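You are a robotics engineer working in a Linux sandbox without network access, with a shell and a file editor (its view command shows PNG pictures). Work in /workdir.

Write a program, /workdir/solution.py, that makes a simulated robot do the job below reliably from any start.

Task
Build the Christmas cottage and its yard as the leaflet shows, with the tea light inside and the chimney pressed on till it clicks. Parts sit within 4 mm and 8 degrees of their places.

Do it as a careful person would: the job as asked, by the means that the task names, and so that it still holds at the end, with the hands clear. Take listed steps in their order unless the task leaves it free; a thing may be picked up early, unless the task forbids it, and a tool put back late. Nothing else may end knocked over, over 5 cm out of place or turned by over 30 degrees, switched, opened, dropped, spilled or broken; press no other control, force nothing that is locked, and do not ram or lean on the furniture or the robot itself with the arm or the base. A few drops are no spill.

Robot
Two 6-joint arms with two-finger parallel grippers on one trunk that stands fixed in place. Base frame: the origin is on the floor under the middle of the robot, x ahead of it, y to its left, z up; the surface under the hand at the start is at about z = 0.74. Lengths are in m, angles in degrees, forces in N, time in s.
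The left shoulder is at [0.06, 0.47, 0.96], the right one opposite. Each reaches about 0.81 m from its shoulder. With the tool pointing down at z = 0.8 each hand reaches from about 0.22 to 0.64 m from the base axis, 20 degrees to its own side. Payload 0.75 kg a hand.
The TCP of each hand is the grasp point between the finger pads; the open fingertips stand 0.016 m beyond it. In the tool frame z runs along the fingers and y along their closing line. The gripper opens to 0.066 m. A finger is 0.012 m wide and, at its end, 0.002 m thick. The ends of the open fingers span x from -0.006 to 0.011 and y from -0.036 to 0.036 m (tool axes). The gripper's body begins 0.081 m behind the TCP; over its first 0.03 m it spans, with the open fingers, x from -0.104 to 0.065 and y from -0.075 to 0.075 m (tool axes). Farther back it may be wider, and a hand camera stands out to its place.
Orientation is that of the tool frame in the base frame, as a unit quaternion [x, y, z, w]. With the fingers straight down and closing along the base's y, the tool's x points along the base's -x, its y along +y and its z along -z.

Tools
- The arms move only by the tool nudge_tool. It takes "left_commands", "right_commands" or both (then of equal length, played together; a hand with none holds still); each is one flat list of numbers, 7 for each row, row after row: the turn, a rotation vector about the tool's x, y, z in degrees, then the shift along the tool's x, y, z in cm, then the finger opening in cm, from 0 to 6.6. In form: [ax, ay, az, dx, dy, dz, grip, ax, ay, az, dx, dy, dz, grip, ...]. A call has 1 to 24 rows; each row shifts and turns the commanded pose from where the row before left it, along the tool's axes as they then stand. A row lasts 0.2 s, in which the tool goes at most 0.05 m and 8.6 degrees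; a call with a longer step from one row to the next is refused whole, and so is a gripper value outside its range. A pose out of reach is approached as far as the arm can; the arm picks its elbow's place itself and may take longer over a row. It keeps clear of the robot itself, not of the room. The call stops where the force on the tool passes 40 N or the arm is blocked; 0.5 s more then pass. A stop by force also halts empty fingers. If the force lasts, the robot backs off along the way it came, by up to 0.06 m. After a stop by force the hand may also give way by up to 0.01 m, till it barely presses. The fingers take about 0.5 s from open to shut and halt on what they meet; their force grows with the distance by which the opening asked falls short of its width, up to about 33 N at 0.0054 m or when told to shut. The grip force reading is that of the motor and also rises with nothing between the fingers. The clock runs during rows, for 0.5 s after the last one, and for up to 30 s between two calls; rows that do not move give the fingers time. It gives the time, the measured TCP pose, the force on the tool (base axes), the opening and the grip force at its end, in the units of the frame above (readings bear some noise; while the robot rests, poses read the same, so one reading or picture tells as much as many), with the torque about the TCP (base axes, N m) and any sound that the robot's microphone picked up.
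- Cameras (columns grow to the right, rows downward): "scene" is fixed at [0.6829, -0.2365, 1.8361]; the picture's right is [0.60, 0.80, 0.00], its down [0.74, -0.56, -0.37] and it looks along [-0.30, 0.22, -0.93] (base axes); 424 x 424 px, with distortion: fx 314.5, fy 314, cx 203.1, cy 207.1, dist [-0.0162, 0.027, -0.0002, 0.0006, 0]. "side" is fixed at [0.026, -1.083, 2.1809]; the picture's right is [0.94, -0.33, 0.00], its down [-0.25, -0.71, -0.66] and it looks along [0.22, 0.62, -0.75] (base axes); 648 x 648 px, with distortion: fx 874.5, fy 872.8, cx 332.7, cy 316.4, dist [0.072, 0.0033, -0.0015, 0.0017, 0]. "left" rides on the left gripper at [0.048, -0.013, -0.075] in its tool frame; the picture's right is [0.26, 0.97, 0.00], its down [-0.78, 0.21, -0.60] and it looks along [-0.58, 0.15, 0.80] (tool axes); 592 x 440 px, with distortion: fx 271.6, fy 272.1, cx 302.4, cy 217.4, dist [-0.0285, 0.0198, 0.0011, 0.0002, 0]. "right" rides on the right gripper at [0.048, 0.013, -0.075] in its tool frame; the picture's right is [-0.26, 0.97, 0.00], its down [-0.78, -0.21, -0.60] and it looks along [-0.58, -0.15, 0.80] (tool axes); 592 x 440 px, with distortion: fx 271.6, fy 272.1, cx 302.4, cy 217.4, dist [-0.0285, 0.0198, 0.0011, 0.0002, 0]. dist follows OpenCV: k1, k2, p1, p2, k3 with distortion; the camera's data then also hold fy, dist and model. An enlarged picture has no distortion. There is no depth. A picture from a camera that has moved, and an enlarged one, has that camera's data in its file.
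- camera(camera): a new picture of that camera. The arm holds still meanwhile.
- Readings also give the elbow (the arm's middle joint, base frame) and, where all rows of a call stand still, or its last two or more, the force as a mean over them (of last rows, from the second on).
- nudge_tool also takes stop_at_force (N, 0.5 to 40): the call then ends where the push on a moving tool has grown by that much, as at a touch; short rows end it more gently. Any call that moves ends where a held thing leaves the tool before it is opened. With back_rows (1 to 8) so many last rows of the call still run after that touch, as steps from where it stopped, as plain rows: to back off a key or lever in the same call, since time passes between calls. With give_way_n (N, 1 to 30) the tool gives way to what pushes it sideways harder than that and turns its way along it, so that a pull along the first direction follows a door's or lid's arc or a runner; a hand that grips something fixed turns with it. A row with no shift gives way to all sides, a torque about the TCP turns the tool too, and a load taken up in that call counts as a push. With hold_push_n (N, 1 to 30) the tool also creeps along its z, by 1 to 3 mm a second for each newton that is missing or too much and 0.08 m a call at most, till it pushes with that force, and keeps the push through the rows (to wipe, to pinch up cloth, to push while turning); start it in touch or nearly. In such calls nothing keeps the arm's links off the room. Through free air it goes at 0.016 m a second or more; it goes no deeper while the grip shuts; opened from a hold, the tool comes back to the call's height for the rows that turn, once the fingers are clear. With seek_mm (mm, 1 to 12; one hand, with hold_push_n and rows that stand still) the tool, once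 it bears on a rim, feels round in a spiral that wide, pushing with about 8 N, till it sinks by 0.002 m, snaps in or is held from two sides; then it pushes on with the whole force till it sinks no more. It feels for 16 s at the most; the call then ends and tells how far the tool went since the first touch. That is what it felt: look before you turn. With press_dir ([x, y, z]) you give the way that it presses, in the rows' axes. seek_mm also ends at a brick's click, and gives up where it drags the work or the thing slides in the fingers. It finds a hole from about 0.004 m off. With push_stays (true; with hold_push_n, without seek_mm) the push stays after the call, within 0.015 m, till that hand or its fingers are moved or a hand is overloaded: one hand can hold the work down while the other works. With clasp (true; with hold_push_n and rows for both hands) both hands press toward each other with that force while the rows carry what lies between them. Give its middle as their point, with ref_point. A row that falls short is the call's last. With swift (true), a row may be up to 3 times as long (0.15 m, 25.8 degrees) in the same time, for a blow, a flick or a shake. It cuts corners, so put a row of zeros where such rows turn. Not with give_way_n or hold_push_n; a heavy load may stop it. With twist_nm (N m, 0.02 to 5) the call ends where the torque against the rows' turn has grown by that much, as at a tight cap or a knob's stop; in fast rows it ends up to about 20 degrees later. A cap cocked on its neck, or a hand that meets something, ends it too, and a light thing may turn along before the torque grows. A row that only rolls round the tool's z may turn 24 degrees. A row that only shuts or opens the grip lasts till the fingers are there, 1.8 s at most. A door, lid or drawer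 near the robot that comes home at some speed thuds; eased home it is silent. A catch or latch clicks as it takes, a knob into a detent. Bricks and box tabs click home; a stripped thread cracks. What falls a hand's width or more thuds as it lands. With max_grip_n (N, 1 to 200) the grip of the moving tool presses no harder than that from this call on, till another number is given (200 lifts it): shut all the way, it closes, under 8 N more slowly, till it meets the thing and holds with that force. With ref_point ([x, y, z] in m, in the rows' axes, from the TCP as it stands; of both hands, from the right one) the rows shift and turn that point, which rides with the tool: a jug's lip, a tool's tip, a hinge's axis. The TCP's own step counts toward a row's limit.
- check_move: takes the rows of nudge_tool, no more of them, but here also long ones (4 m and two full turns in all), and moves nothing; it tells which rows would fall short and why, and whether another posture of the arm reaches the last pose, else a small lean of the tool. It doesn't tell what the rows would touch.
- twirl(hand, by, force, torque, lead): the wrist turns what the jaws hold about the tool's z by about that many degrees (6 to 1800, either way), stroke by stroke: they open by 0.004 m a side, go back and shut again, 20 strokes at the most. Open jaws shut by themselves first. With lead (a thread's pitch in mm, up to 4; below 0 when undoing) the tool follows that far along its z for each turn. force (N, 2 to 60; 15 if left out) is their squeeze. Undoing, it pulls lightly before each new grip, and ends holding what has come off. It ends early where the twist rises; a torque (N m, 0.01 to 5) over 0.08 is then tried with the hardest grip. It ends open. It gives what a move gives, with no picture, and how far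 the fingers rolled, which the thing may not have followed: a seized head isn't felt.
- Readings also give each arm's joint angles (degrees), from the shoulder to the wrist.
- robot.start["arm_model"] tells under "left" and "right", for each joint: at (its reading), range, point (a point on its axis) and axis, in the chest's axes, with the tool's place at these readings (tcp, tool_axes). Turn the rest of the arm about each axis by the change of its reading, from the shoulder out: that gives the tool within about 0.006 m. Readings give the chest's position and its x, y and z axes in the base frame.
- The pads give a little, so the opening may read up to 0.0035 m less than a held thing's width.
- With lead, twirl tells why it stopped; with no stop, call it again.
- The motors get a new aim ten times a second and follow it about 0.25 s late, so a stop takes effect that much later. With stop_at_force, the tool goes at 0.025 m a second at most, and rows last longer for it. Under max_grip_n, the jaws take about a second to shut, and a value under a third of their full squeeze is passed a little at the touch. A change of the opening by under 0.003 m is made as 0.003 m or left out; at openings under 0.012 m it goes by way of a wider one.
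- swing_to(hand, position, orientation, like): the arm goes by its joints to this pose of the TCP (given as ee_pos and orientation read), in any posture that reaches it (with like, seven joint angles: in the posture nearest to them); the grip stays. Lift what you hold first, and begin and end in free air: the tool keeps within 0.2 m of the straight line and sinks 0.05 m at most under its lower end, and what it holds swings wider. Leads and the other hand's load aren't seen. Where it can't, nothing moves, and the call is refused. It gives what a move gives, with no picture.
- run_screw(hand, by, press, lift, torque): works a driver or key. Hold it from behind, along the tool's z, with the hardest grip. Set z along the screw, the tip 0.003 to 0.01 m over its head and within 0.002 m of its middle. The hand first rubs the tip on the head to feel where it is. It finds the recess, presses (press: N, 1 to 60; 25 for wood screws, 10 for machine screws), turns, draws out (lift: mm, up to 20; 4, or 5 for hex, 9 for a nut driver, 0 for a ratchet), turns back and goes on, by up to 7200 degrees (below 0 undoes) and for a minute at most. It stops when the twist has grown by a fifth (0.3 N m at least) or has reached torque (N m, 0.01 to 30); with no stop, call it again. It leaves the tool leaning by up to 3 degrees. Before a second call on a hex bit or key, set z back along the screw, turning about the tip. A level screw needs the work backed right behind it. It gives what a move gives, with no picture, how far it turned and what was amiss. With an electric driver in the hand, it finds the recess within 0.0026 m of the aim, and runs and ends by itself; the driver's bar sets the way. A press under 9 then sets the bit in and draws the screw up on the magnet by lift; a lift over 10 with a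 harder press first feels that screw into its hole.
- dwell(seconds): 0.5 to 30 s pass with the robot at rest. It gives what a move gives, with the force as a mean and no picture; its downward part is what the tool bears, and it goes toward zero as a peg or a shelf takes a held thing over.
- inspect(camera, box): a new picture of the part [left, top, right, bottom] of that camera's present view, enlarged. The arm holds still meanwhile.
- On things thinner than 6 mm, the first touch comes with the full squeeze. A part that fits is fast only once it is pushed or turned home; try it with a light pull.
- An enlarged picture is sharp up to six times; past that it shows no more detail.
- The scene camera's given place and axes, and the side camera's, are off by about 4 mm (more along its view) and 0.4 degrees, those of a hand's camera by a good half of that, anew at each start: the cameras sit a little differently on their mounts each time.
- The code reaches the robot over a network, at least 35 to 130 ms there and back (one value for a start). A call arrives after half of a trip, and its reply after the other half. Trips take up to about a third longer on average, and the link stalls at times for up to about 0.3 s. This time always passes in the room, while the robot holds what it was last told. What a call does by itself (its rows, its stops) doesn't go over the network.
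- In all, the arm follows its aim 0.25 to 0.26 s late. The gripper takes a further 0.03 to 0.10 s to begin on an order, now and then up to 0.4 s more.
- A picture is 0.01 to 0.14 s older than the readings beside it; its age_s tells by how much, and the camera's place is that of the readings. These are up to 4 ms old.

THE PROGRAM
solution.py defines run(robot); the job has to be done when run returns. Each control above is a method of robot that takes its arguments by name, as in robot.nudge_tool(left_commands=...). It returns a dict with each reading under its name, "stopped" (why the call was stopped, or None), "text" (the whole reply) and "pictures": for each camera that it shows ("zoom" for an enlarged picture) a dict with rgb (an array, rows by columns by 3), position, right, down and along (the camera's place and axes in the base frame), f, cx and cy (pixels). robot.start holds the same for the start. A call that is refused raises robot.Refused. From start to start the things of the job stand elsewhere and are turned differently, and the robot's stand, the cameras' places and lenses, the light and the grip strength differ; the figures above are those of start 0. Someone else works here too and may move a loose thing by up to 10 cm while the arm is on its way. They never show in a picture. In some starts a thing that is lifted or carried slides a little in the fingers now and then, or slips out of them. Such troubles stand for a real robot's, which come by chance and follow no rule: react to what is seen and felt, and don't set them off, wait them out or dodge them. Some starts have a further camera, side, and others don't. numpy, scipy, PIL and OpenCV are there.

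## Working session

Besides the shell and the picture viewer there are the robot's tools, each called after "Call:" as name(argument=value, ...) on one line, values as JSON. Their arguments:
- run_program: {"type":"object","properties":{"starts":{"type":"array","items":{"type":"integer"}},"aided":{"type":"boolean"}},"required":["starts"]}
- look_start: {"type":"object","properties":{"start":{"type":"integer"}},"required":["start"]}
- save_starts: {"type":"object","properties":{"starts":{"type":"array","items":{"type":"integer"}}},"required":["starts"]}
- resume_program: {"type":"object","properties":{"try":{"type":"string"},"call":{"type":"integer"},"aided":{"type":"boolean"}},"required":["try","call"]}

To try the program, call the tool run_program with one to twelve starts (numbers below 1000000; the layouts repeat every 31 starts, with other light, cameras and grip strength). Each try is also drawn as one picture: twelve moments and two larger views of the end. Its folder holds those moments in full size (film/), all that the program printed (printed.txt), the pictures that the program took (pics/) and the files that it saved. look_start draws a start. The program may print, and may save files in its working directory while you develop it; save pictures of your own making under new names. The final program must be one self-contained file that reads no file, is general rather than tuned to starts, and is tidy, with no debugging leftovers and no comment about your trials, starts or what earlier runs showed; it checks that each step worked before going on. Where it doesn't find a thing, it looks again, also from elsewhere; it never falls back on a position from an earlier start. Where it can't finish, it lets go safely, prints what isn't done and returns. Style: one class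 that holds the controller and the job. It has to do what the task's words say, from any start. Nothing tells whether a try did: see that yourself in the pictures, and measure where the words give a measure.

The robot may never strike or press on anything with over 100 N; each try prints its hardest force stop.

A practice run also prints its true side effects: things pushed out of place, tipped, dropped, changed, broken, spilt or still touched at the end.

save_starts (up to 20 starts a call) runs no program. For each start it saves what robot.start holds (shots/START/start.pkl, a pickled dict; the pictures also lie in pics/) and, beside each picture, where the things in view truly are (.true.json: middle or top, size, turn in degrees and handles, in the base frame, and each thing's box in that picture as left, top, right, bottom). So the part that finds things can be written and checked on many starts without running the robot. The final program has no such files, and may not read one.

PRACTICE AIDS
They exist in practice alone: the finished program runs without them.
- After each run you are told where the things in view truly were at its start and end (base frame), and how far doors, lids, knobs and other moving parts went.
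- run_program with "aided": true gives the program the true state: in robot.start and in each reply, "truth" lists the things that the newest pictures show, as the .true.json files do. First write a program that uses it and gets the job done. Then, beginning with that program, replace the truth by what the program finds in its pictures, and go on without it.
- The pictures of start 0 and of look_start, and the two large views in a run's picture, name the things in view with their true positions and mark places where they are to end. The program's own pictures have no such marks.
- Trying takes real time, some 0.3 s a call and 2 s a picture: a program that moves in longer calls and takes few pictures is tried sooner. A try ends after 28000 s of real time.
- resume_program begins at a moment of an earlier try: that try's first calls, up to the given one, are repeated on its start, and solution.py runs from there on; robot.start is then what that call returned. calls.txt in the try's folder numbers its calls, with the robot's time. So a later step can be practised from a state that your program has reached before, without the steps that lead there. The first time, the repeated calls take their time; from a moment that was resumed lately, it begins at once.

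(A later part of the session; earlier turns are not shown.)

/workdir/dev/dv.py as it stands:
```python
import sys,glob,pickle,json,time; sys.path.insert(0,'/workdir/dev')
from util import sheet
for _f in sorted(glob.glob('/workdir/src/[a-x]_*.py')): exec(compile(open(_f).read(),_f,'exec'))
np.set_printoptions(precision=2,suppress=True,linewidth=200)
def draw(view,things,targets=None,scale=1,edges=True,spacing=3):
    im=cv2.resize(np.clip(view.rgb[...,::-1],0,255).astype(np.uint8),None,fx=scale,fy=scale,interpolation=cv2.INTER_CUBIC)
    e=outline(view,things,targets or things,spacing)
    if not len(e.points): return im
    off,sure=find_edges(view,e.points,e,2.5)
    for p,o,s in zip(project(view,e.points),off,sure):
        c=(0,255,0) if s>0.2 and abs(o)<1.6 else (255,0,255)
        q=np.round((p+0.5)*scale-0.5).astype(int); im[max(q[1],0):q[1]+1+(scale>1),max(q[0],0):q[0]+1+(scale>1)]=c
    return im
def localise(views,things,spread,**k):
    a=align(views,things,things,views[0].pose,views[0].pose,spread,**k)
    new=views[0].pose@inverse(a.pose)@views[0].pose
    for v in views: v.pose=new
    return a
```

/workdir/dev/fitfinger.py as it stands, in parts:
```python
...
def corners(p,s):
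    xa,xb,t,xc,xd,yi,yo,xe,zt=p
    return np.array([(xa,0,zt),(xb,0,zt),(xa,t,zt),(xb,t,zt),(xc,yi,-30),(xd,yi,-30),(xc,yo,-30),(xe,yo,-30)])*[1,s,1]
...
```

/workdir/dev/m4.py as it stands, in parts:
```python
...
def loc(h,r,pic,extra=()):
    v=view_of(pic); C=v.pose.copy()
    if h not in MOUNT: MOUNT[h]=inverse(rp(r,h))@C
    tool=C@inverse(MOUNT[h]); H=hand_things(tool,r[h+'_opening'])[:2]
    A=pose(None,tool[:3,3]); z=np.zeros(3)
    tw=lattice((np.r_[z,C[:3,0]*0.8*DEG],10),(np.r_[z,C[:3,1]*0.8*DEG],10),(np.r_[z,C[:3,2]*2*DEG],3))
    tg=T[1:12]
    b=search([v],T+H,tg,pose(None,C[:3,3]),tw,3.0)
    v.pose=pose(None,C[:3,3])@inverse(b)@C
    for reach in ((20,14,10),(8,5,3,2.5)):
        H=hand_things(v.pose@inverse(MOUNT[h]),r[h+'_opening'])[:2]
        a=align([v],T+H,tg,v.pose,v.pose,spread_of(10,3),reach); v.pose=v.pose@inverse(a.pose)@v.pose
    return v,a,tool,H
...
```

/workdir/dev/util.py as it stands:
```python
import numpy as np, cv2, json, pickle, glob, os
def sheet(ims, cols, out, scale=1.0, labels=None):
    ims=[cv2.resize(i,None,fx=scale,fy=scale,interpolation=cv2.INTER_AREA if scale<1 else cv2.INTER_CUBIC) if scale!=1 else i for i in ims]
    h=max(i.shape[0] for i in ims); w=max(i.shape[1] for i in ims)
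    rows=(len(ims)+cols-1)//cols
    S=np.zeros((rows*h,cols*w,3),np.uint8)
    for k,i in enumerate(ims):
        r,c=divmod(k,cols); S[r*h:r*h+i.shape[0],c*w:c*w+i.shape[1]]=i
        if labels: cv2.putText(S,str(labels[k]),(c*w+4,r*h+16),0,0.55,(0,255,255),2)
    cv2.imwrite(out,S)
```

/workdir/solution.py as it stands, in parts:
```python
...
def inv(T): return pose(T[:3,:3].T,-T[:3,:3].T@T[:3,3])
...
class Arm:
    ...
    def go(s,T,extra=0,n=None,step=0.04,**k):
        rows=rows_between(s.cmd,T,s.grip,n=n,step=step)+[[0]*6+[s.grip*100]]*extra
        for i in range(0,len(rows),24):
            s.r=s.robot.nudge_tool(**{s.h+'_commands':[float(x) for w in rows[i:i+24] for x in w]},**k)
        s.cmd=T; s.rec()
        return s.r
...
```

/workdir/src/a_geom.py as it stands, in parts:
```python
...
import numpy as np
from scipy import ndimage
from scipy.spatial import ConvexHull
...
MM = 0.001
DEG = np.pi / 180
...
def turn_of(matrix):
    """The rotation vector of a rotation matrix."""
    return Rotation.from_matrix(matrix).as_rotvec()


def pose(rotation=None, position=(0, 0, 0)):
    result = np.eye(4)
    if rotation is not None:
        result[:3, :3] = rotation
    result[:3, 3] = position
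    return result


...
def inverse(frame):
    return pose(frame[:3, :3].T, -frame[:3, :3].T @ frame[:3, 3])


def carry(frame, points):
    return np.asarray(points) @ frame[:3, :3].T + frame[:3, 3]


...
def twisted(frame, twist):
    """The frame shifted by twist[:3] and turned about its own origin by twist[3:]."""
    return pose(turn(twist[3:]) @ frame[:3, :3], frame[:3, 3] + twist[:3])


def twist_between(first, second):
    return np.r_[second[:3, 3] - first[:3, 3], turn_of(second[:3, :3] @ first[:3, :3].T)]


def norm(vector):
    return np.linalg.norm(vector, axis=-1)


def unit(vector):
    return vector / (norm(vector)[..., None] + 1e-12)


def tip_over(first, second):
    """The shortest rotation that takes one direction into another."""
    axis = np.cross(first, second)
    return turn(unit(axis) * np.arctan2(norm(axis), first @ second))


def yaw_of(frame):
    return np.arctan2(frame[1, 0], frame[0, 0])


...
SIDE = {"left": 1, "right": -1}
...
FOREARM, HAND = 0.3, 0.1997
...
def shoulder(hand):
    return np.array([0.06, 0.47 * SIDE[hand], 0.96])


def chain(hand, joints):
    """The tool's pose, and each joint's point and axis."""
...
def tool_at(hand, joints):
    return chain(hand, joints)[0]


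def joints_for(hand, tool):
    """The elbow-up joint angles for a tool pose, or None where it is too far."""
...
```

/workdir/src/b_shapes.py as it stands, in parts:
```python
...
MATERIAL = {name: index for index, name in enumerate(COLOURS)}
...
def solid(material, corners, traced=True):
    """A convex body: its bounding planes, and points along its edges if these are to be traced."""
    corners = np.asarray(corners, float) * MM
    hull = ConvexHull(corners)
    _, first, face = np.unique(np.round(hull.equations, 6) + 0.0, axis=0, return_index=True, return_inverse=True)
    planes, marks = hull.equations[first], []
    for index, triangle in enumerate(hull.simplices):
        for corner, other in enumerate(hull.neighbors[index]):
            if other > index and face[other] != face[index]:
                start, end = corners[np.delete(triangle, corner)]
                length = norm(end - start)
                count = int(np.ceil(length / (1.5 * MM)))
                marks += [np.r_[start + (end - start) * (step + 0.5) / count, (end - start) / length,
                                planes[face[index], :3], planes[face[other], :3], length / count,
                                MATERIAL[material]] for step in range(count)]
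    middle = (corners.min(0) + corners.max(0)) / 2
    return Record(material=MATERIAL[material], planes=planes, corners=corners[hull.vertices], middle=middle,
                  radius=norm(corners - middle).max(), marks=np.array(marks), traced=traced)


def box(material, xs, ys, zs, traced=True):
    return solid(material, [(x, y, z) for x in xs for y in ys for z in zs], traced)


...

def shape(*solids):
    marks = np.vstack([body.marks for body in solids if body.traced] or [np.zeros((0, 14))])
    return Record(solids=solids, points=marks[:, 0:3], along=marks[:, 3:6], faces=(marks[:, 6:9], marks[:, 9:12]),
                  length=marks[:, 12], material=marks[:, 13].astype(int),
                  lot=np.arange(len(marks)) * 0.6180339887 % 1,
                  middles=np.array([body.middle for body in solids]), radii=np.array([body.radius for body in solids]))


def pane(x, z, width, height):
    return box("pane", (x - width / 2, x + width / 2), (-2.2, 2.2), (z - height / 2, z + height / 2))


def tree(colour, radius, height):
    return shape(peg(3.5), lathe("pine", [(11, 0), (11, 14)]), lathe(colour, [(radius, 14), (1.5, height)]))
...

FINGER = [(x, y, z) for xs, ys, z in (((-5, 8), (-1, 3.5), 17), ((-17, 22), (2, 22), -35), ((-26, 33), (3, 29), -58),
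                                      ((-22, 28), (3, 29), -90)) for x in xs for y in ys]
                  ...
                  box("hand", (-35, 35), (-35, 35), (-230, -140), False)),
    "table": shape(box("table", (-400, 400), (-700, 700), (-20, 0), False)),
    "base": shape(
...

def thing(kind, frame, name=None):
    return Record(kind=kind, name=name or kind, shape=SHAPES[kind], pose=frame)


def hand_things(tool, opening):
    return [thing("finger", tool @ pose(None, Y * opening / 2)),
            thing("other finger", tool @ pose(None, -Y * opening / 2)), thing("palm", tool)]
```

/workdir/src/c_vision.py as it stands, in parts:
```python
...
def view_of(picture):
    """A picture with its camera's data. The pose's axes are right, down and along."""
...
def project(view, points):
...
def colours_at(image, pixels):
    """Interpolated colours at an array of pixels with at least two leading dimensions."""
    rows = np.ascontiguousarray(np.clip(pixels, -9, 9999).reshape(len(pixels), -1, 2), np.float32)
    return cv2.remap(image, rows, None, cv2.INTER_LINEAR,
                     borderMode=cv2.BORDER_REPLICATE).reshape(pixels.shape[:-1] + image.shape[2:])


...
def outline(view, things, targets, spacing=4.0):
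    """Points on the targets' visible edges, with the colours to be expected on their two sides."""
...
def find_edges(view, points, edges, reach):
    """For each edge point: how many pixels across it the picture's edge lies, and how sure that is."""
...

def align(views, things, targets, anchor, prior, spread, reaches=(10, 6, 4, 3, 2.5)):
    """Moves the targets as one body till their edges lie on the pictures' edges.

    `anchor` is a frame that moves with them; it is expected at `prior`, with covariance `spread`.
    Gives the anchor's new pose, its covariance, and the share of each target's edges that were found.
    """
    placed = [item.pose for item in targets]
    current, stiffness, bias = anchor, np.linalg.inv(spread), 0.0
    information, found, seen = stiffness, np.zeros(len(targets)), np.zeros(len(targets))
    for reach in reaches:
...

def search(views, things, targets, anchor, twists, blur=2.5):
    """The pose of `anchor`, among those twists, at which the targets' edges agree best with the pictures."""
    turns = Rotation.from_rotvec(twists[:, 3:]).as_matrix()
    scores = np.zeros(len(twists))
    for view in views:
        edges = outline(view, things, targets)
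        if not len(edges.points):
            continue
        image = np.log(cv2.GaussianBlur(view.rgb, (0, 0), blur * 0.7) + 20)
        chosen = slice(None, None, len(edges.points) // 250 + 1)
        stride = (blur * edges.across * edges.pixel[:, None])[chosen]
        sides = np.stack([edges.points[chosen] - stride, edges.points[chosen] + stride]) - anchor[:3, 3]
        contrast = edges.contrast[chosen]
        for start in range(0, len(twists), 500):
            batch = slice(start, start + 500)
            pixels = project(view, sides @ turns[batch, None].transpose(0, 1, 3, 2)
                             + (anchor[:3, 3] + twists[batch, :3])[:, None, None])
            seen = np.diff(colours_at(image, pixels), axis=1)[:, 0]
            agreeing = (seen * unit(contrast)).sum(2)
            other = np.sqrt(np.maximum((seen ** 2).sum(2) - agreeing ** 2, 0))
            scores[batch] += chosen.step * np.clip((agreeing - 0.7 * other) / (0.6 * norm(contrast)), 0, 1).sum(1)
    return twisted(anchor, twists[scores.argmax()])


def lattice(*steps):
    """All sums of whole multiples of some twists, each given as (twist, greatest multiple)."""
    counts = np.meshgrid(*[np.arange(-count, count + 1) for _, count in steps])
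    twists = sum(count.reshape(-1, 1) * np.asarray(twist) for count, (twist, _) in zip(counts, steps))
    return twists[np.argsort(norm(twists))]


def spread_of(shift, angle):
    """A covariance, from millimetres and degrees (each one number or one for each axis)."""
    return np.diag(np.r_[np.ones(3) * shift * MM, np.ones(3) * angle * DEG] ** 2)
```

View /workdir/v/a.png

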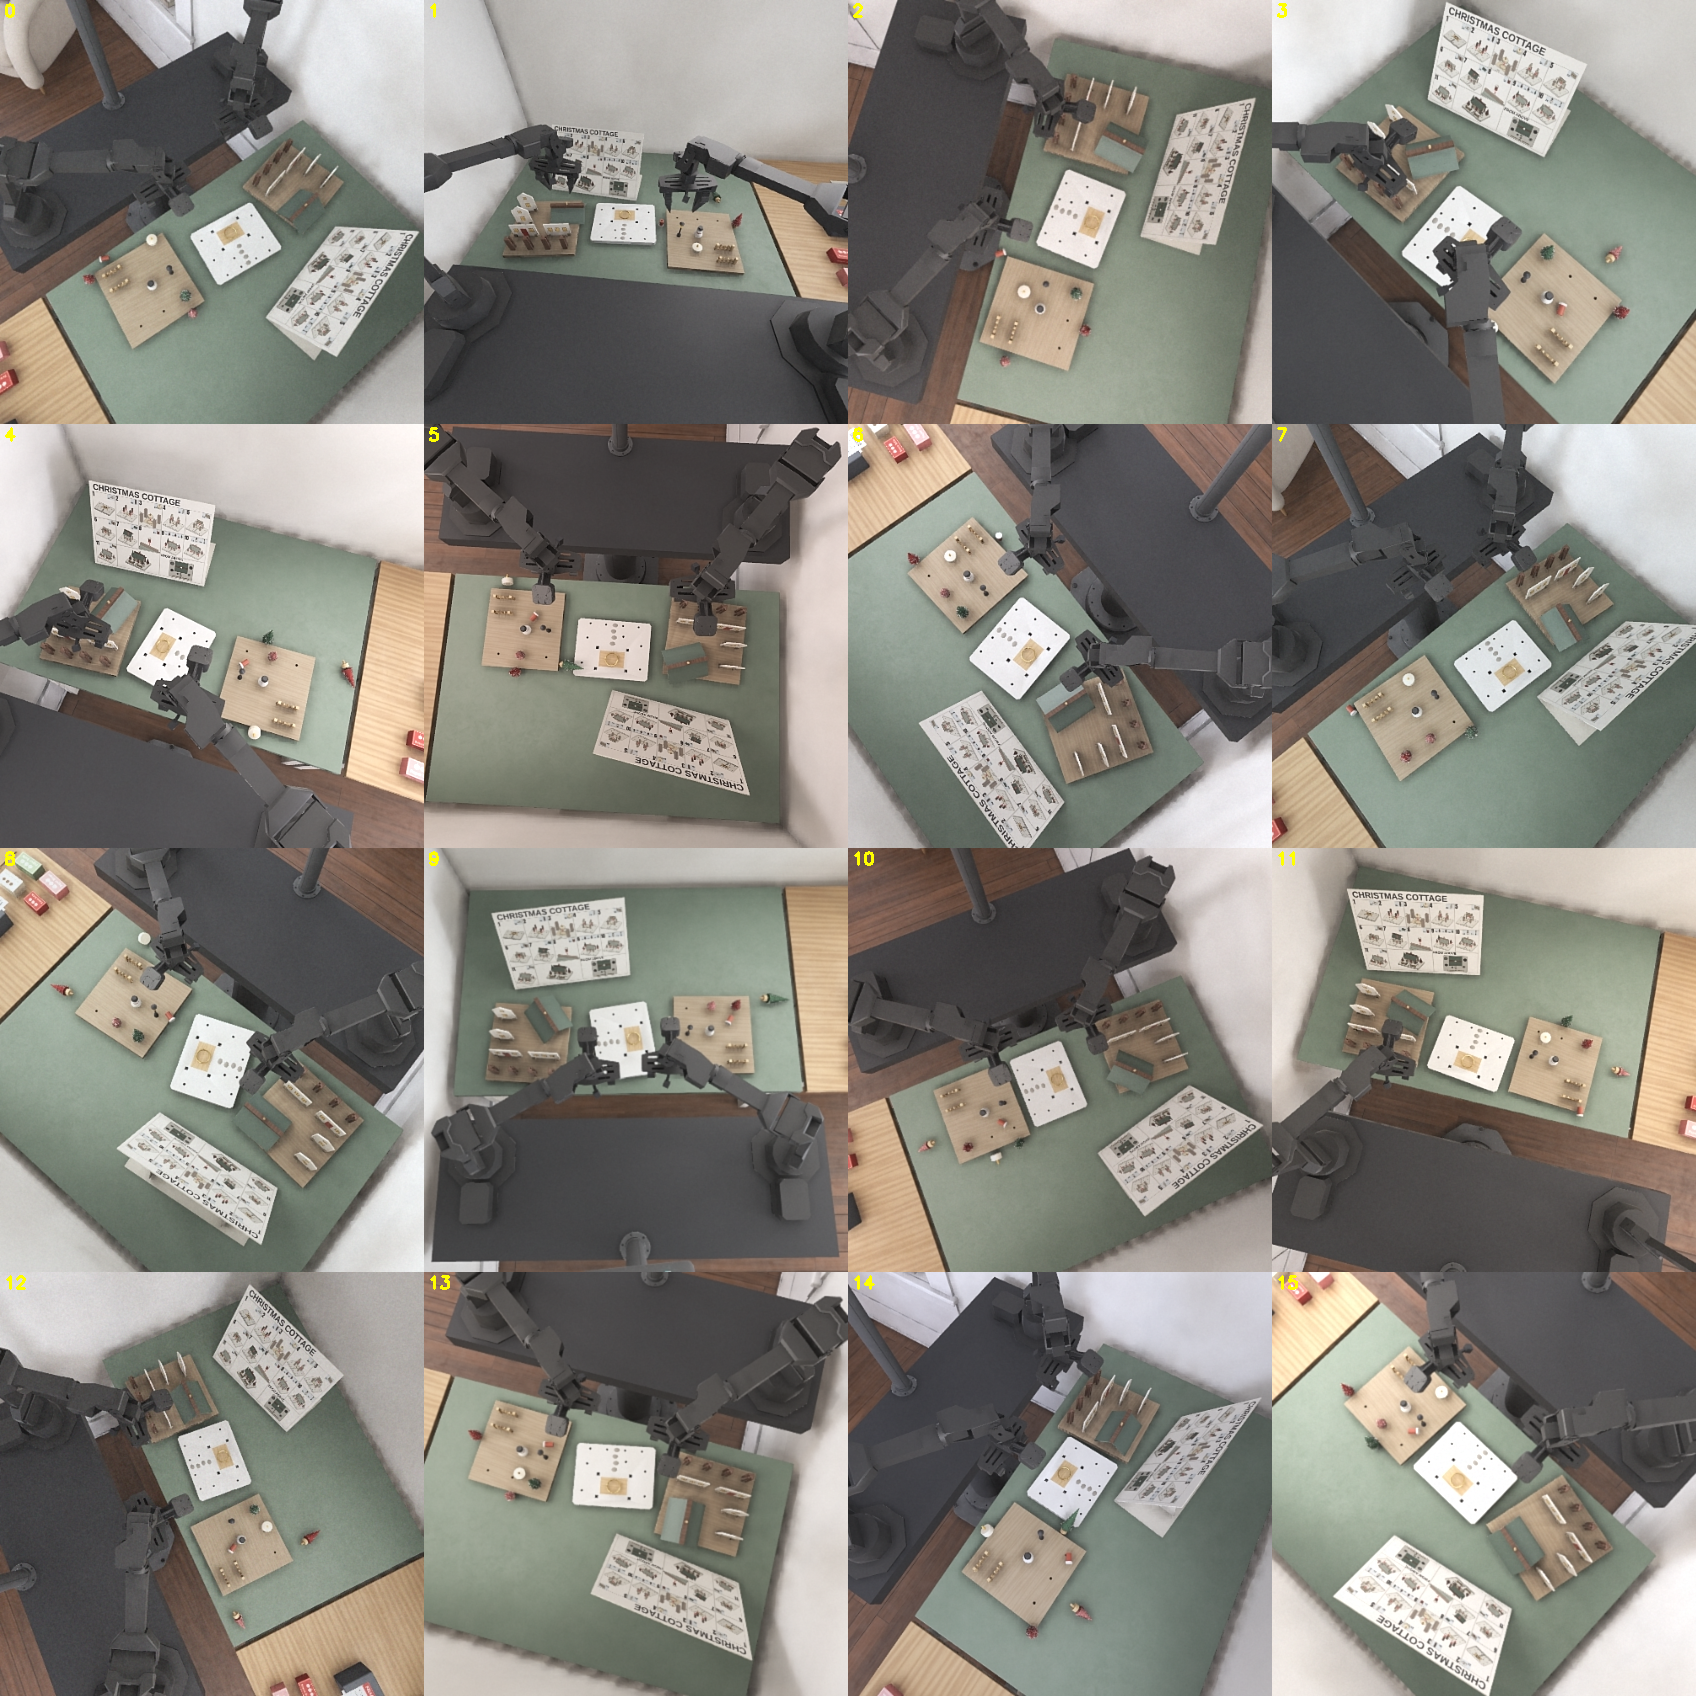

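```bash
cd /workdir && cat > /tmp/t.py <<'E'
import sys; sys.path.insert(0,'/workdir/dev')
from dv import *
Zs,log,hand=pickle.load(open('runs/006_start0/log.pkl','rb'))
def rp(r,h): return pose(Rotation.from_quat(r[h+'_orientation']).as_matrix(),r[h+'_ee_pos'])
ims=[]
for (cmd,r),l,rr,z in hand:
    ims.append(np.clip(rr['rgb'][...,::-1]*1.5,0,255).astype(np.uint8))
ims=ims[:3]+[np.clip(cv2.imread('runs/005_start0/film/'+sorted(__import__('os').listdir('runs/005_start0/film'))[k])*1.3,0,255).astype(np.uint8) for k in (3,6,9)]
sheet(ims,3,'v/a.png')
print(hand[0][2]['right'].tolist())
E
python /tmp/t.py
```

```text
[-0.9676, 0.2316, 0.1001]
```

View /workdir/v/a.png

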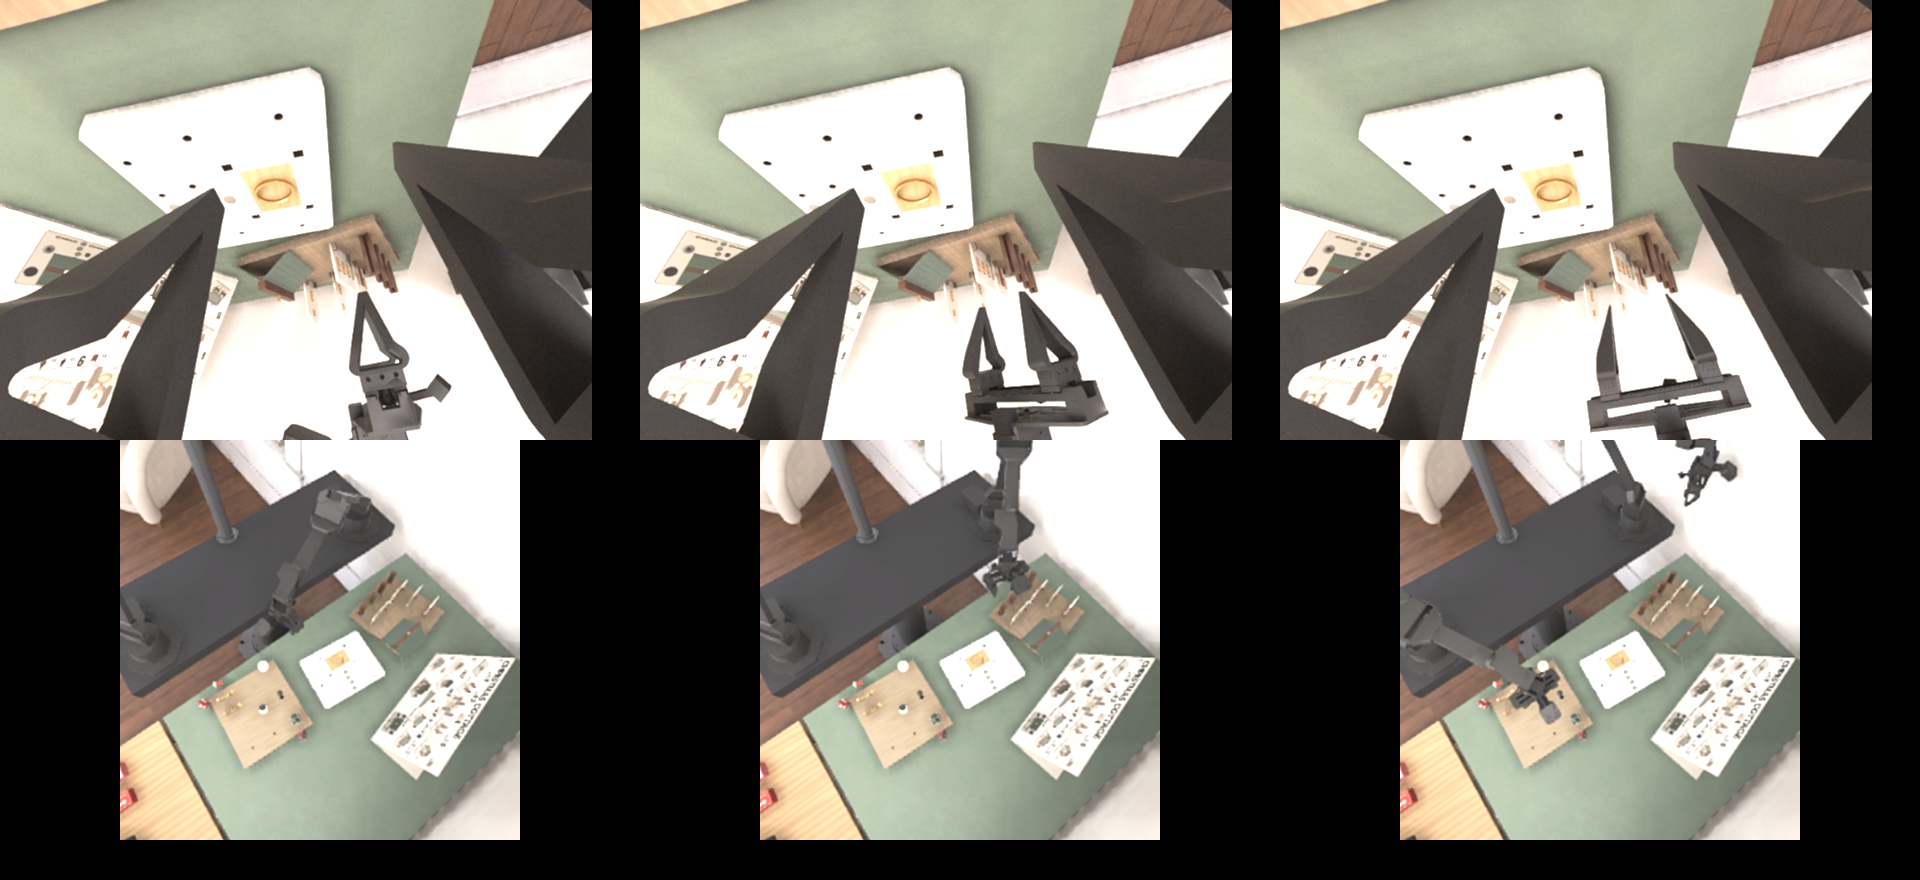

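```bash
cd /workdir && python - <<'E'
import re
s=open('src/a_geom.py').read()
s=s.replace('''def yaw_of(frame):''','''def lever(offset):
    """The matrix that refers a twist to a point which lies at this offset."""
    result = np.eye(6)
    result[:3, 3:] = np.cross(np.eye(3), offset).T
    return result


def both(rotation):
    """The matrix that turns both halves of a twist."""
    return np.kron(np.eye(2), rotation)


def between(first, second, share):
    return twisted(first, share * twist_between(first, second))


def yaw_of(frame):''')
open('src/a_geom.py','w').write(s)

s=open('src/b_shapes.py').read()
a=s.index('FINGER = ['); b=s.index('    "table": shape(')
s=s[:a]+'''FINGER = np.array([(x, y, z) for xs, ys, z in (((-3, 10), (-0.5, 2.5), 17.5), ((-19, 24), (2, 21), -32),
                                               ((-26, 33), (3, 29), -58), ((-22, 28), (3, 29), -90))
                   for x in xs for y in ys])
FINGERTIP = np.array([(-1.2, 0, 17.2), (8.8, 0, 17.2), (-1.2, 1.4, 17.2), (8.8, 1.4, 17.2),
                      (-17.3, 4.2, -30), (22.3, 4.2, -30), (-17.3, 19.8, -30), (18.75, 19.8, -30)])


def fingertip(side):
    body = solid("tip", FINGERTIP * [1, side, 1])
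    body.marks = body.marks[body.marks[:, 2] > -24 * MM]
    return shape(body)


SHAPES = {
    "finger": shape(solid("hand", FINGER, False)),
    "other finger": shape(solid("hand", FINGER * [1, -1, 1], False)),
    "fingertip": fingertip(1), "other fingertip": fingertip(-1),
    "palm": shape(box("hand", (-28, 30), (-76, 76), (-135, -81), False),
                  box("hand", (-106, -28), (-25, 25), (-165, -88), False),
                  box("hand", (-35, 35), (-36, 36), (-240, -135), False)),
    "lens": shape(box("hand", (30, 67), (-29, 29), (-102, -68), False)),
    "forearm": shape(box("hand", (-32, 32), (-32, 32), (-330, 30), False)),
    "backdrop": shape(box("table", (-900, 900), (-900, 900), (200, 220), False)),
'''+s[b:]
a=s.index('def shape(*solids)'); b=s.index('def pane(')
s=s[:a]+'''def shape(*solids):
    marks = np.vstack([body.marks for body in solids if body.traced] or [np.zeros((0, 14))])
    skin = np.vstack([body.marks[:, :3] for body in solids] + [body.corners for body in solids])
    skin = skin[np.unique(np.round(skin / (3 * MM)), axis=0, return_index=True)[1]]
    middle = (skin.min(0) + skin.max(0)) / 2
    return Record(solids=solids, points=marks[:, 0:3], along=marks[:, 3:6], faces=(marks[:, 6:9], marks[:, 9:12]),
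                  length=marks[:, 12], material=marks[:, 13].astype(int),
                  lot=np.arange(len(marks)) * 0.6180339887 % 1, skin=skin, middle=middle,
                  radius=norm(skin - middle).max(), middles=np.array([body.middle for body in solids]),
                  radii=np.array([body.radius for body in solids]))


'''+s[b:]
a=s.index('def thing(kind')
s=s[:a]+'''def thing(kind, frame, name=None):
    return Record(kind=kind, name=name or kind, shape=SHAPES[kind], pose=frame)


def fingers(tool, opening):
    return [thing("finger", tool @ pose(None, Y * opening / 2)),
            thing("other finger", tool @ pose(None, -Y * opening / 2))]


def arm_things(hand, tool, opening):
    """The fingers, the palm, the forearm and the camera of an arm whose tool is there."""
    wrist = tool[:3, 3] - HAND * tool[:3, 2]
    joints = joints_for(hand, tool)
    elbow = shoulder(hand) if joints is None else chain(hand, joints)[1][2]
    return fingers(tool, opening) + [thing("palm", tool), thing("forearm", pose(tip_over(Z, unit(wrist - elbow)), wrist)),
                                     thing("lens", tool)]


def gap(first, second, limit):
    """About how far apart two groups of things are, up to a limit."""
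    for one in first:
        for other in second:
            if (norm(carry(one.pose, one.shape.middle) - carry(other.pose, other.shape.middle))
                    > one.shape.radius + other.shape.radius + limit):
                continue
            for hull, probe in ((one, other), (other, one)):
                points = carry(inverse(hull.pose) @ probe.pose, probe.shape.skin)
                low, high = points.min(0), points.max(0)
                for body in hull.shape.solids:
                    if np.all(low < body.high + limit) and np.all(high > body.low - limit):
                        near = points[np.all((points < body.high + limit) & (points > body.low - limit), 1)]
                        if len(near):
                            limit = min(limit, (near @ body.planes[:, :3].T + body.planes[:, 3]).max(1).min())
                            if limit <= 0:
                                return limit
    return limit


'''
s=s.replace('''    middle = (corners.min(0) + corners.max(0)) / 2
    return Record(material=MATERIAL[material], planes=planes, corners=corners[hull.vertices], middle=middle,
                  radius=norm(corners - middle).max(), marks=np.array(marks), traced=traced)''','''    low, high = corners.min(0), corners.max(0)
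    return Record(material=MATERIAL[material], planes=planes, corners=corners[hull.vertices], low=low, high=high,
                  middle=(low + high) / 2, radius=norm(corners - (low + high) / 2).max(), marks=np.array(marks),
                  traced=traced)''')
s=s.replace('box("table", (-400, 400), (-700, 700), (-20, 0), False)','box("table", (-450, 450), (-700, 700), (-200, 0), False)')
open('src/b_shapes.py','w').write(s)

s=open('src/c_vision.py').read()
a=s.index('def search(views'); b=s.index('def lattice(')
s=s[:a]+'''def agreement(view, edges, anchor, twists, blur):
    """For each twist of the anchor: the share of the edges that then lie on like edges of the picture."""
    turns = Rotation.from_rotvec(twists[:, 3:]).as_matrix()
    image = np.log(cv2.GaussianBlur(view.rgb, (0, 0), blur * 0.6) + 20)
    chosen = slice(None, None, len(edges.points) // 200 + 1)
    stride = (blur * edges.across * edges.pixel[:, None])[chosen]
    sides = np.stack([edges.points[chosen] - stride, edges.points[chosen] + stride]) - anchor[:3, 3]
    contrast, scores = edges.contrast[chosen], []
    for start in range(0, len(twists), 500):
        batch = slice(start, start + 500)
        pixels = project(view, sides @ turns[batch, None].transpose(0, 1, 3, 2)
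                         + (anchor[:3, 3] + twists[batch, :3])[:, None, None])
        seen = np.diff(colours_at(image, pixels), axis=1)[:, 0]
        agreeing = (seen * unit(contrast)).sum(2)
        other = np.sqrt(np.maximum((seen ** 2).sum(2) - agreeing ** 2, 0))
        scores.append(np.clip((agreeing - 0.7 * other) / (0.6 * norm(contrast)), 0, 1).mean(1))
    return np.concatenate(scores)


def search(view, things, targets, anchor, spread, trials=4000):
    """The pose of `anchor`, within its covariance, at which the targets' edges agree best with the picture."""
    edges = outline(view, things, targets)
    if len(edges.points) < 6:
        return anchor
    slopes = np.c_[edges.across, np.cross(edges.points - anchor[:3, 3], edges.across)] / edges.pixel[:, None]
    root = np.linalg.cholesky(spread)
    power, axes = np.linalg.eigh(root.T @ slopes.T @ slopes @ root / len(slopes))
    sizes, axes = np.sqrt(np.maximum(power, 1e-9)), root @ axes
    spans, best, step = 3 * sizes, np.zeros((1, 6)), np.inf
    while step > 2 and spans.max() > 3:
        step = 2.0
        while np.prod(2 * (spans // step) + 1) * len(best) > trials:
            step *= 1.1
        grid = lattice(*[(row, int(span // step)) for row, span in zip(np.eye(6) * step, spans)])
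        tries = (best[:, None] + grid).reshape(-1, 6)
        scores = (agreement(view, edges, anchor, (tries / sizes) @ axes.T, max(1.2 * step, 2))
                  * np.exp(-norm(tries / sizes) ** 2 / 80))
        best, spans = tries[np.argsort(-scores)[:4]], np.minimum(spans, 0.7 * step)
    return twisted(anchor, axes @ (best[0] / sizes))


'''+s[b:]
s=s.replace('''    twists = sum(count.reshape(-1, 1) * np.asarray(twist) for count, (twist, _) in zip(counts, steps))
    return twists[np.argsort(norm(twists))]''','''    return sum(count.reshape(-1, 1) * np.asarray(twist) for count, (twist, _) in zip(counts, steps))''')
a=s.index('def align(views'); b=s.index('def agreement(')
s=s[:a]+'''def align(views, things, targets, anchor, spread, start=None, reaches=(8, 5, 3, 2.5)):
    """Moves the targets as one body till their edges lie on the pictures' edges.

    `anchor` is a frame that moves with them, known with covariance `spread`. Gives its new pose and
    covariance, how many edge points were to be seen, and the share of them that was found.
    """
    placed = [item.pose for item in targets]
    current, stiffness, bias = anchor if start is None else start, np.linalg.inv(spread), 0.0
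    information, found = stiffness, np.zeros(0)
    for reach in reaches:
        for item, frame in zip(targets, placed):
            item.pose = current @ inverse(anchor) @ frame
        rows = []
        for view in views:
            edges = outline(view, things, targets)
            if len(edges.points):
                offset, sure = find_edges(view, edges.points, edges, reach)
                moment = np.cross(edges.points - current[:3, 3], edges.across)
                rows.append(np.c_[np.c_[edges.across, moment] / edges.pixel[:, None],
                                  np.sign(edges.step.sum(1)), offset, sure])
        if not rows:
            found = np.zeros(0)
            break
        rows = np.vstack(rows)
        slopes, offset, sure = rows[:, :7], rows[:, 7], rows[:, 8]
        pull, change = np.r_[stiffness @ twist_between(current, anchor), 0], np.r_[np.zeros(6), bias]
        for width in np.geomspace(reach, max(reach / 4, 1.0), 5):
            weight = sure / (1 + ((offset - slopes @ change) / width) ** 2) ** 2 / (1.5 * width) ** 2
            system = slopes.T @ (slopes * weight[:, None]) + np.diag([0] * 6 + [1 / 0.3 ** 2])
            system[:6, :6] += stiffness
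            change = np.linalg.solve(system, slopes.T @ (weight * offset) + pull)
        current, bias = twisted(current, change[:6]), change[6]
        information = system[:6, :6] - np.outer(system[:6, 6], system[6, :6]) / system[6, 6]
        found = (sure > 0.1) & (np.abs(offset - slopes @ change) < 1.6)
    for item, frame in zip(targets, placed):
        item.pose = frame
    moved = twist_between(anchor, current)
    return Record(pose=current, spread=np.linalg.inv(information), seen=len(found), share=found.sum() / max(len(found), 1),
                  surprise=np.sqrt(moved @ stiffness @ moved))


'''+s[b:]
open('src/c_vision.py','w').write(s)
E
cat > src/d_control.py <<'E'
# ---------------------------------------------------------------- the controller and the job

PLAY = np.array([0.12, 1.0, 0.35, 0.12, 0.25, 0.2]) * DEG     # half of each joint's dead band
OFFSETS, STAND, LOCAL, MOUNT = (slice(start, start + 6) for start in range(0, 24, 6))
LOCAL_SPREAD = spread_of(1.5, 0.35)
WIDE = 0.066


class Trouble(Exception):
    """A step did not work."""


class Builder:
    """Keeps one joint estimate of the arms' errors and of all things' poses, and builds the kit by it."""

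    def __init__(self, robot):
        self.robot, self.spread, self.things, self.fixed, self.arms = robot, np.zeros((0, 0)), {}, [], {}
        for hand in SIDE:
            slot = self.allot(linalg.block_diag(np.diag((np.array([1, 1.5, 1.5, 1.5, 2.5, 2.5]) * DEG) ** 2),
                                                spread_of(4, 0.4), LOCAL_SPREAD, spread_of(2.5, 0.25)))
            self.arms[hand] = Record(hand=hand, slot=slot, error=np.zeros(24), joints=None, slack=np.zeros(6),
                                     grip=WIDE, load=None)
        self.scene = Record(slot=self.allot(spread_of(6, 0.4)), error=np.zeros(6))
        self.read(robot.start)
        for hand, arm in self.arms.items():
            arm.aim = arm.joints
            arm.lens = inverse(tool_at(hand, arm.joints)) @ view_of(robot.start["pictures"][hand]).pose

    # ------------------------------------------------------------ the estimate

    def allot(self, spread):
        start = len(self.spread)
        self.spread = linalg.block_diag(self.spread, spread)
        return slice(start, len(self.spread))

    def add(self, name, kind, frame, spread, parent=None):
        item = self.things[name] = thing(kind, frame, name)
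        item.slot, item.holder, item.done = self.allot(spread), None, False
        self.put(item, frame, spread, parent)
        return item

    def rebind(self, item, slopes, spread):
        """From now on the item's error is these slopes times the other errors, plus one of its own."""
        rows = slopes @ self.spread
        self.spread[item.slot], self.spread[:, item.slot] = rows, rows.T
        self.spread[item.slot, item.slot] = rows @ slopes.T + spread

    def put(self, item, frame, spread, parent=None):
        """Notes that the item stands there, as far as its parent stands where it is thought to."""
        self.rebind(item, self.slopes(parent, frame[:3, 3]), spread)
        item.pose, item.parent = frame, parent

    def loosen(self, item, spread):
        self.spread[item.slot, item.slot] += spread

    def slopes(self, body, point):
        """How the errors move a thing, an arm's tool or nothing, as a twist at that point."""
        result = np.zeros((6, len(self.spread)))
        if body is None:
            return result
        if hasattr(body, "hand"):
            _, points, axes = chain(body.hand, body.joints + body.error[OFFSETS])
            result[:, body.slot.start:body.slot.start + 18] = np.c_[
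                np.c_[np.cross(axes, point - points), axes].T, lever(point - points[0]), lever(point - body.tool[:3, 3])]
            return result
        result = self.slopes(body.holder, point)
        axes = both(body.holder.tool[:3, :3] if body.holder else np.eye(3))
        result[:, body.slot] = lever(point - body.pose[:3, 3]) @ axes
        return result

    def camera_slopes(self, shot, point):
        result = self.slopes(shot.arm, point)
        reach = lever(point - shot.views[0].pose[:3, 3])
        if shot.arm:
            result[:, shot.arm.slot.stop - 6:shot.arm.slot.stop] = reach @ both(shot.arm.tool[:3, :3])
        else:
            result[:, self.scene.slot] = reach
        return result

    def correct(self, slopes, expected, change, left):
        """Takes in a measurement: it changed something that had covariance `expected`, and `left` remains."""
        gain = self.spread @ slopes.T @ np.linalg.inv(expected)
        self.spread -= gain @ (expected - left) @ gain.T
        self.spread = (self.spread + self.spread.T) / 2
        change = gain @ change
        for body in [*self.arms.values(), self.scene]:
            body.error = body.error + change[body.slot]
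        for item in self.things.values():
            if item.holder:
                item.hold = twisted(item.hold, change[item.slot])
            else:
                item.pose = twisted(item.pose, change[item.slot])
        self.refresh()

    def stand(self, arm):
        foot = pose(None, shoulder(arm.hand))
        return twisted(foot, arm.error[STAND]) @ inverse(foot)

    def true_tool(self, arm, joints):
        return twisted(self.stand(arm) @ tool_at(arm.hand, joints + arm.error[OFFSETS]), arm.error[LOCAL])

    def joints_to(self, arm, tool):
        """What the joints read when the tool truly is there, or None where it can't be."""
        joints = joints_for(arm.hand, inverse(self.stand(arm)) @ twisted(tool, -arm.error[LOCAL]))
        return None if joints is None else joints - arm.error[OFFSETS]

    def refresh(self):
        for arm in self.arms.values():
            arm.tool = self.true_tool(arm, arm.joints)
            if arm.load:
                arm.load.pose = arm.tool @ arm.load.hold

    def note_joints(self, arm, reading):
        """Takes in a pose reading. What was known of the arm's local error fades as it moves on."""
        joints = joints_for(arm.hand, reading)
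        if arm.joints is not None:
            keep = np.exp(-norm(joints - arm.joints) / 0.8)
            local = slice(arm.slot.start + LOCAL.start, arm.slot.start + LOCAL.stop)
            arm.error[LOCAL] *= keep
            self.spread[local] *= keep
            self.spread[:, local] *= keep
            self.spread[local, local] += (1 - keep ** 2) * LOCAL_SPREAD
        arm.joints = joints

    def read(self, reply):
        for hand, arm in self.arms.items():
            self.note_joints(arm, pose(Rotation.from_quat(reply[hand + "_orientation"]).as_matrix(), reply[hand + "_ee_pos"]))
            arm.opening = reply[hand + "_opening"]
        self.refresh()
        return reply

    # ------------------------------------------------------------ looking

    def shoot(self, camera, box=None):
        reply = self.robot.inspect(camera=camera, box=box) if box else self.robot.camera(camera=camera)
        view = view_of(reply["pictures"]["zoom" if box else camera])
        shot = Record(camera=camera, arm=self.arms.get(camera), views=[view], given=view.pose)
        if shot.arm:
            self.note_joints(shot.arm, view.pose @ inverse(shot.arm.lens))
            self.refresh()
        return self.aimed(shot)

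    def aimed(self, shot):
        """Gives the shot's views the camera's pose as it is now thought to be."""
        arm = shot.arm
        for view in shot.views:
            view.pose = arm.tool @ twisted(arm.lens, arm.error[MOUNT]) if arm else twisted(shot.given, self.scene.error)
        return shot

    def enlarge(self, shot, points, most=5):
        """Adds an enlarged picture of those points to the shot."""
        view = shot.views[0]
        pixels = np.clip(project(view, points), 0, view.size - 1)
        size = view.size * np.clip(((np.ptp(pixels, axis=0) + 24) / view.size).max(), 1 / most, 1)
        corner = np.clip((pixels.min(0) + pixels.max(0) - size) / 2, 0, view.size - size)
        shot.views += self.shoot(shot.camera, [int(edge) for edge in (*corner, *(corner + size))]).views
        return self.aimed(shot)

    def sights(self, shot):
        """All that may hide something in the shot."""
        hiding = list(self.things.values()) + self.fixed
        for arm in self.arms.values():
            hiding += fingers(arm.tool, arm.opening) if arm is shot.arm else arm_things(arm.hand, arm.tool, arm.opening)
        return hiding

    def fit(self, shot, item, targets=None, things=None):
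        """Finds the item's edges in the shot, near where they are expected."""
        targets, things = targets or [item], things or self.sights(shot)
        point, views = item.pose[:3, 3], self.aimed(shot).views
        slopes = self.slopes(item.holder if item.slot is None else item, point) - self.camera_slopes(shot, point)
        expected = slopes @ self.spread @ slopes.T + spread_of(0.15, 0.08)
        start = search(views[0], things, targets, item.pose, expected)
        if len(views) > 1:
            start = align(views[:1], things, targets, item.pose, expected, start, (8, 4)).pose
        result = align(views, things, targets, item.pose, expected, start)
        result.slopes, result.expected, result.change = slopes, expected, twist_between(item.pose, result.pose)
        return result

    def observe(self, shot, item, targets=None, things=None, share=0.55, seen=15):
        """Corrects the estimate by what the shot shows of the item; tells whether it is there."""
        result = self.fit(shot, item, targets, things)
        result.good = result.share >= share and result.seen >= seen
        if result.good:
            self.correct(result.slopes, result.expected, result.change, result.spread)
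        return result

    def calibrate(self, arm):
        """Finds how the hand's camera sits, from the open fingertips in its picture."""
        shot = self.shoot(arm.hand)
        tips = [thing(kind, arm.tool @ pose(None, side * Y * arm.opening / 2))
                for kind, side in (("fingertip", 1), ("other fingertip", -1))]
        anchor = Record(name="fingertips", pose=arm.tool, holder=arm, slot=None)
        return self.observe(shot, anchor, tips, tips + [thing("backdrop", arm.tool)], share=0.7).good

    # ------------------------------------------------------------ moving

    def send(self, arm, aims, rest=0, **options):
        """Plays one row for each of these joint aims, then some that stand still."""
        frames = [tool_at(arm.hand, joints) for joints in [arm.aim] + aims + (aims or [arm.aim])[-1:] * rest]
        steps = [inverse(before) @ after for before, after in zip(frames, frames[1:])]
        rows = [np.r_[turn_of(step[:3, :3]) / DEG, step[:3, 3] * 100, arm.grip * 100] for step in steps]
        for start in range(0, len(rows), 24):
            commands = {arm.hand + "_commands": [round(float(number), 4) for number in np.ravel(rows[start:start + 24])]}
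            reply = self.read(self.robot.nudge_tool(**commands, **options))
            if reply["stopped"]:
                arm.aim, arm.slack = arm.joints, np.zeros(6)
                return reply
        arm.aim = (aims or [arm.aim])[-1]
        return reply

    def follow(self, arm, path, pace=0.035, rest=1, **options):
        """Takes the joints' readings along a path, making up for their dead bands."""
        aims, aim, last = [], arm.aim, arm.joints
        for joints in path:
            slack = np.clip(arm.slack + (joints - last) / (0.15 * PLAY + 0.02 * DEG), -1, 1)
            goal = aim + joints - last + PLAY * (slack - arm.slack)
            step = twist_between(tool_at(arm.hand, aim), tool_at(arm.hand, goal))
            count = int(max(norm(step[:3]) / pace, norm(step[3:]) / (7 * DEG), norm(goal - aim) / (12 * DEG))) + 1
            aims += [aim + (goal - aim) * (index + 1) / count for index in range(count)]
            aim, last, arm.slack = goal, joints, slack
        return self.send(arm, aims, rest, **options)

    def line(self, arm, start, goal, pace=0.03):
        """The joints' readings along a straight line of the tool."""
        step = twist_between(start, goal)
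        count = int(max(norm(step[:3]) / pace, norm(step[3:]) / (6.5 * DEG))) + 1
        path = [self.joints_to(arm, between(start, goal, (index + 1) / count)) for index in range(count)]
        if any(joints is None for joints in path):
            raise Trouble("a place is out of reach")
        return path

    def move(self, arm, goal, pace=0.03, **options):
        return self.follow(arm, self.line(arm, arm.tool, goal, pace), pace * 1.15, **options)

    def set_grip(self, arm, opening, **options):
        arm.grip = float(np.clip(opening, 0, WIDE))
        return self.send(arm, [], 3, **options)


E
sed -i 's/^from scipy import ndimage/from scipy import linalg, ndimage/' src/a_geom.py
cat > dev/build.py <<'E'
import sys,glob
src=''.join(open(f).read() for f in sorted(glob.glob('/workdir/src/*.py')))
if len(sys.argv)>1: src+='\n'+open('/workdir/dev/devkit.py').read()+'\n'+open('/workdir/dev/'+sys.argv[1]+'.py').read()
open('/workdir/solution.py','w').write(src.rstrip()+'\n')
compile(src,'solution.py','exec')
E
cat > dev/dv.py <<'E'
import sys,glob,pickle,json,time; sys.path.insert(0,'/workdir/dev')
from util import sheet
_s=''.join(open(f).read() for f in sorted(glob.glob('/workdir/src/*.py')))+'\n'+open('/workdir/dev/devkit.py').read()
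open('/tmp/all.py','w').write(_s); exec(compile(_s,'/tmp/all.py','exec'))
E
cat > dev/devkit.py <<'E'
import pickle,time,os,traceback
np.set_printoptions(precision=2,suppress=True,linewidth=200)
U=np.array([1e3]*3+[1/DEG]*3)
def draw(view,things,targets=None,scale=1,spacing=3):
    im=cv2.resize(np.clip(view.rgb[...,::-1],0,255).astype(np.uint8),None,fx=scale,fy=scale,interpolation=cv2.INTER_CUBIC)
    e=outline(view,things,targets or things,spacing)
    if not len(e.points): return im
    off,sure=find_edges(view,e.points,e,2.5)
    for p,o,s in zip(project(view,e.points),off,sure):
        c=(0,255,0) if s>0.1 and abs(o)<1.6 else (255,0,255)
        q=np.round((p+0.5)*scale-0.5).astype(int); im[max(q[1],0):q[1]+1+(scale>1),max(q[0],0):q[0]+1+(scale>1)]=c
    return im
class Counted:
    def __init__(s,robot): s.r=robot; s.start=robot.start; s.Refused=robot.Refused; s.n=0; s.truth={}; s.t=0; s.last=robot.start
    def __getattr__(s,name):
        f=getattr(s.r,name)
        def call(**k):
            s.n+=1; r=f(**k); s.t=r.get('time_s',s.t); s.last=r; return r
        return call
class Dev(Builder):
    def __init__(s,robot):
        s.logf=open('log.txt','w'); s.moves=[]; s.k=0; s.t0=time.time(); s.keep=True
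        super().__init__(Counted(robot))
    def log(s,*a):
        print('[%d %.0fs]'%(s.robot.n,s.robot.t),*[('%.2f'%x if isinstance(x,float) else x) for x in a],file=s.logf,flush=True)
    def send(s,arm,aims,rest=0,**o):
        before=(arm.aim.copy(),arm.joints.copy()); r=super().send(arm,aims,rest,**o)
        s.moves.append((arm.hand,before,aims,arm.aim.copy(),arm.joints.copy(),o,r['stopped']))
        extra=[l for l in r['text'].split('\n') if not l.startswith(('time_s','left_','right_','chest'))]
        if r['stopped'] or extra: s.log('  reply',r['stopped'],extra)
        return r
    def observe(s,shot,item,targets=None,things=None,**k):
        r=super().observe(shot,item,targets,things,**k)
        s.log('  see#%d'%s.k,shot.camera[0],item.name,'OK' if r.good else 'NO','%.2f/%d'%(r.share,r.seen),'sur %.1f'%r.surprise,r.change*U,'sd',np.sqrt(np.diag(r.spread))*U)
        if s.keep:
            s.aimed(shot); os.makedirs('see',exist_ok=True)
            cv2.imwrite('see/%03d.jpg'%s.k,np.hstack([draw(v,things or s.sights(shot),targets or [item])[:min(u.size[1] for u in shot.views)] for v in shot.views]),[1,92])
        s.k+=1
        return r
    def save(s,name):
        d={k:v for k,v in vars(s).items() if k not in('robot','logf')}
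        class P(pickle.Pickler):
            def persistent_id(p,o): return next((k for k,v in SHAPES.items() if v is o),None) if isinstance(o,Record) and hasattr(o,'solids') else None
        with open('cp_%s_%d.pkl'%(name,s.robot.n),'wb') as f: P(f).dump((s.robot.n,d))
    def restore(s,path):
        class Up(pickle.Unpickler):
            def persistent_load(p,k): return SHAPES[k]
        n,d=Up(open(path,'rb')).load(); vars(s).update(d); s.robot.n=n
def truths(reply):
    t=reply.get('truth') or []
    return t['things'] if isinstance(t,dict) else t
E
cat > /tmp/t.py <<'E'
import sys; sys.path.insert(0,'/workdir/dev')
from dv import *
import os; os.chdir('/tmp')
for st in range(0,16,3):
    S=pickle.load(open(f'/workdir/shots/{st}/start.pkl','rb'))
    class R: 
        start=S; Refused=Exception
        def camera(s,camera): return {'pictures':{camera:S['pictures'][camera]}}
    b=Dev(R())
    for a in b.arms.values():
        t=time.time(); print(b.calibrate(a),a.error[MOUNT]*U,'%.2f'%(time.time()-t))
print(open('/tmp/log.txt').read())
E
python /tmp/t.py
```

```text
True [-2.03  0.55  3.59  0.1   0.07 -0.11] 0.05
True [ 1.67 -0.14  4.26 -0.16  0.13  0.25] 0.04
True [ 0.35  1.81 -1.48  0.07  0.06 -0.16] 0.04
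True [-2.67  0.99  1.83  0.   -0.04  0.02] 0.04
True [ 1.64  1.21 -3.88  0.07  0.01 -0.18] 0.04
True [ 1.1   0.75  0.14 -0.14  0.07  0.17] 0.04
True [ 0.15 -0.33  0.4  -0.06  0.09  0.16] 0.04
True [ 2.33  1.53 -2.07 -0.2   0.08  0.26] 0.04
True [-1.66  0.43  1.18  0.01  0.06 -0.14] 0.04
True [-1.23  2.31  2.82 -0.27  0.04  0.2 ] 0.04
True [ 0.44 -0.87 -2.67  0.1   0.01 -0.16] 0.04
True [-1.43 -1.98  2.88 -0.06 -0.01  0.14] 0.04
[1 0s]   see#0 l fingertips OK 0.98/118 sur 1.4 [ 0.47  0.89 -2.65  0.11 -0.02 -0.17] sd [0.13 0.11 0.6  0.2  0.2  0.15]
[2 0s]   see#1 r fingertips OK 1.00/123 sur 1.6 [-1.4   2.07  2.87 -0.06  0.02  0.15] sd [0.12 0.1  0.56 0.2  0.2  0.14]
```

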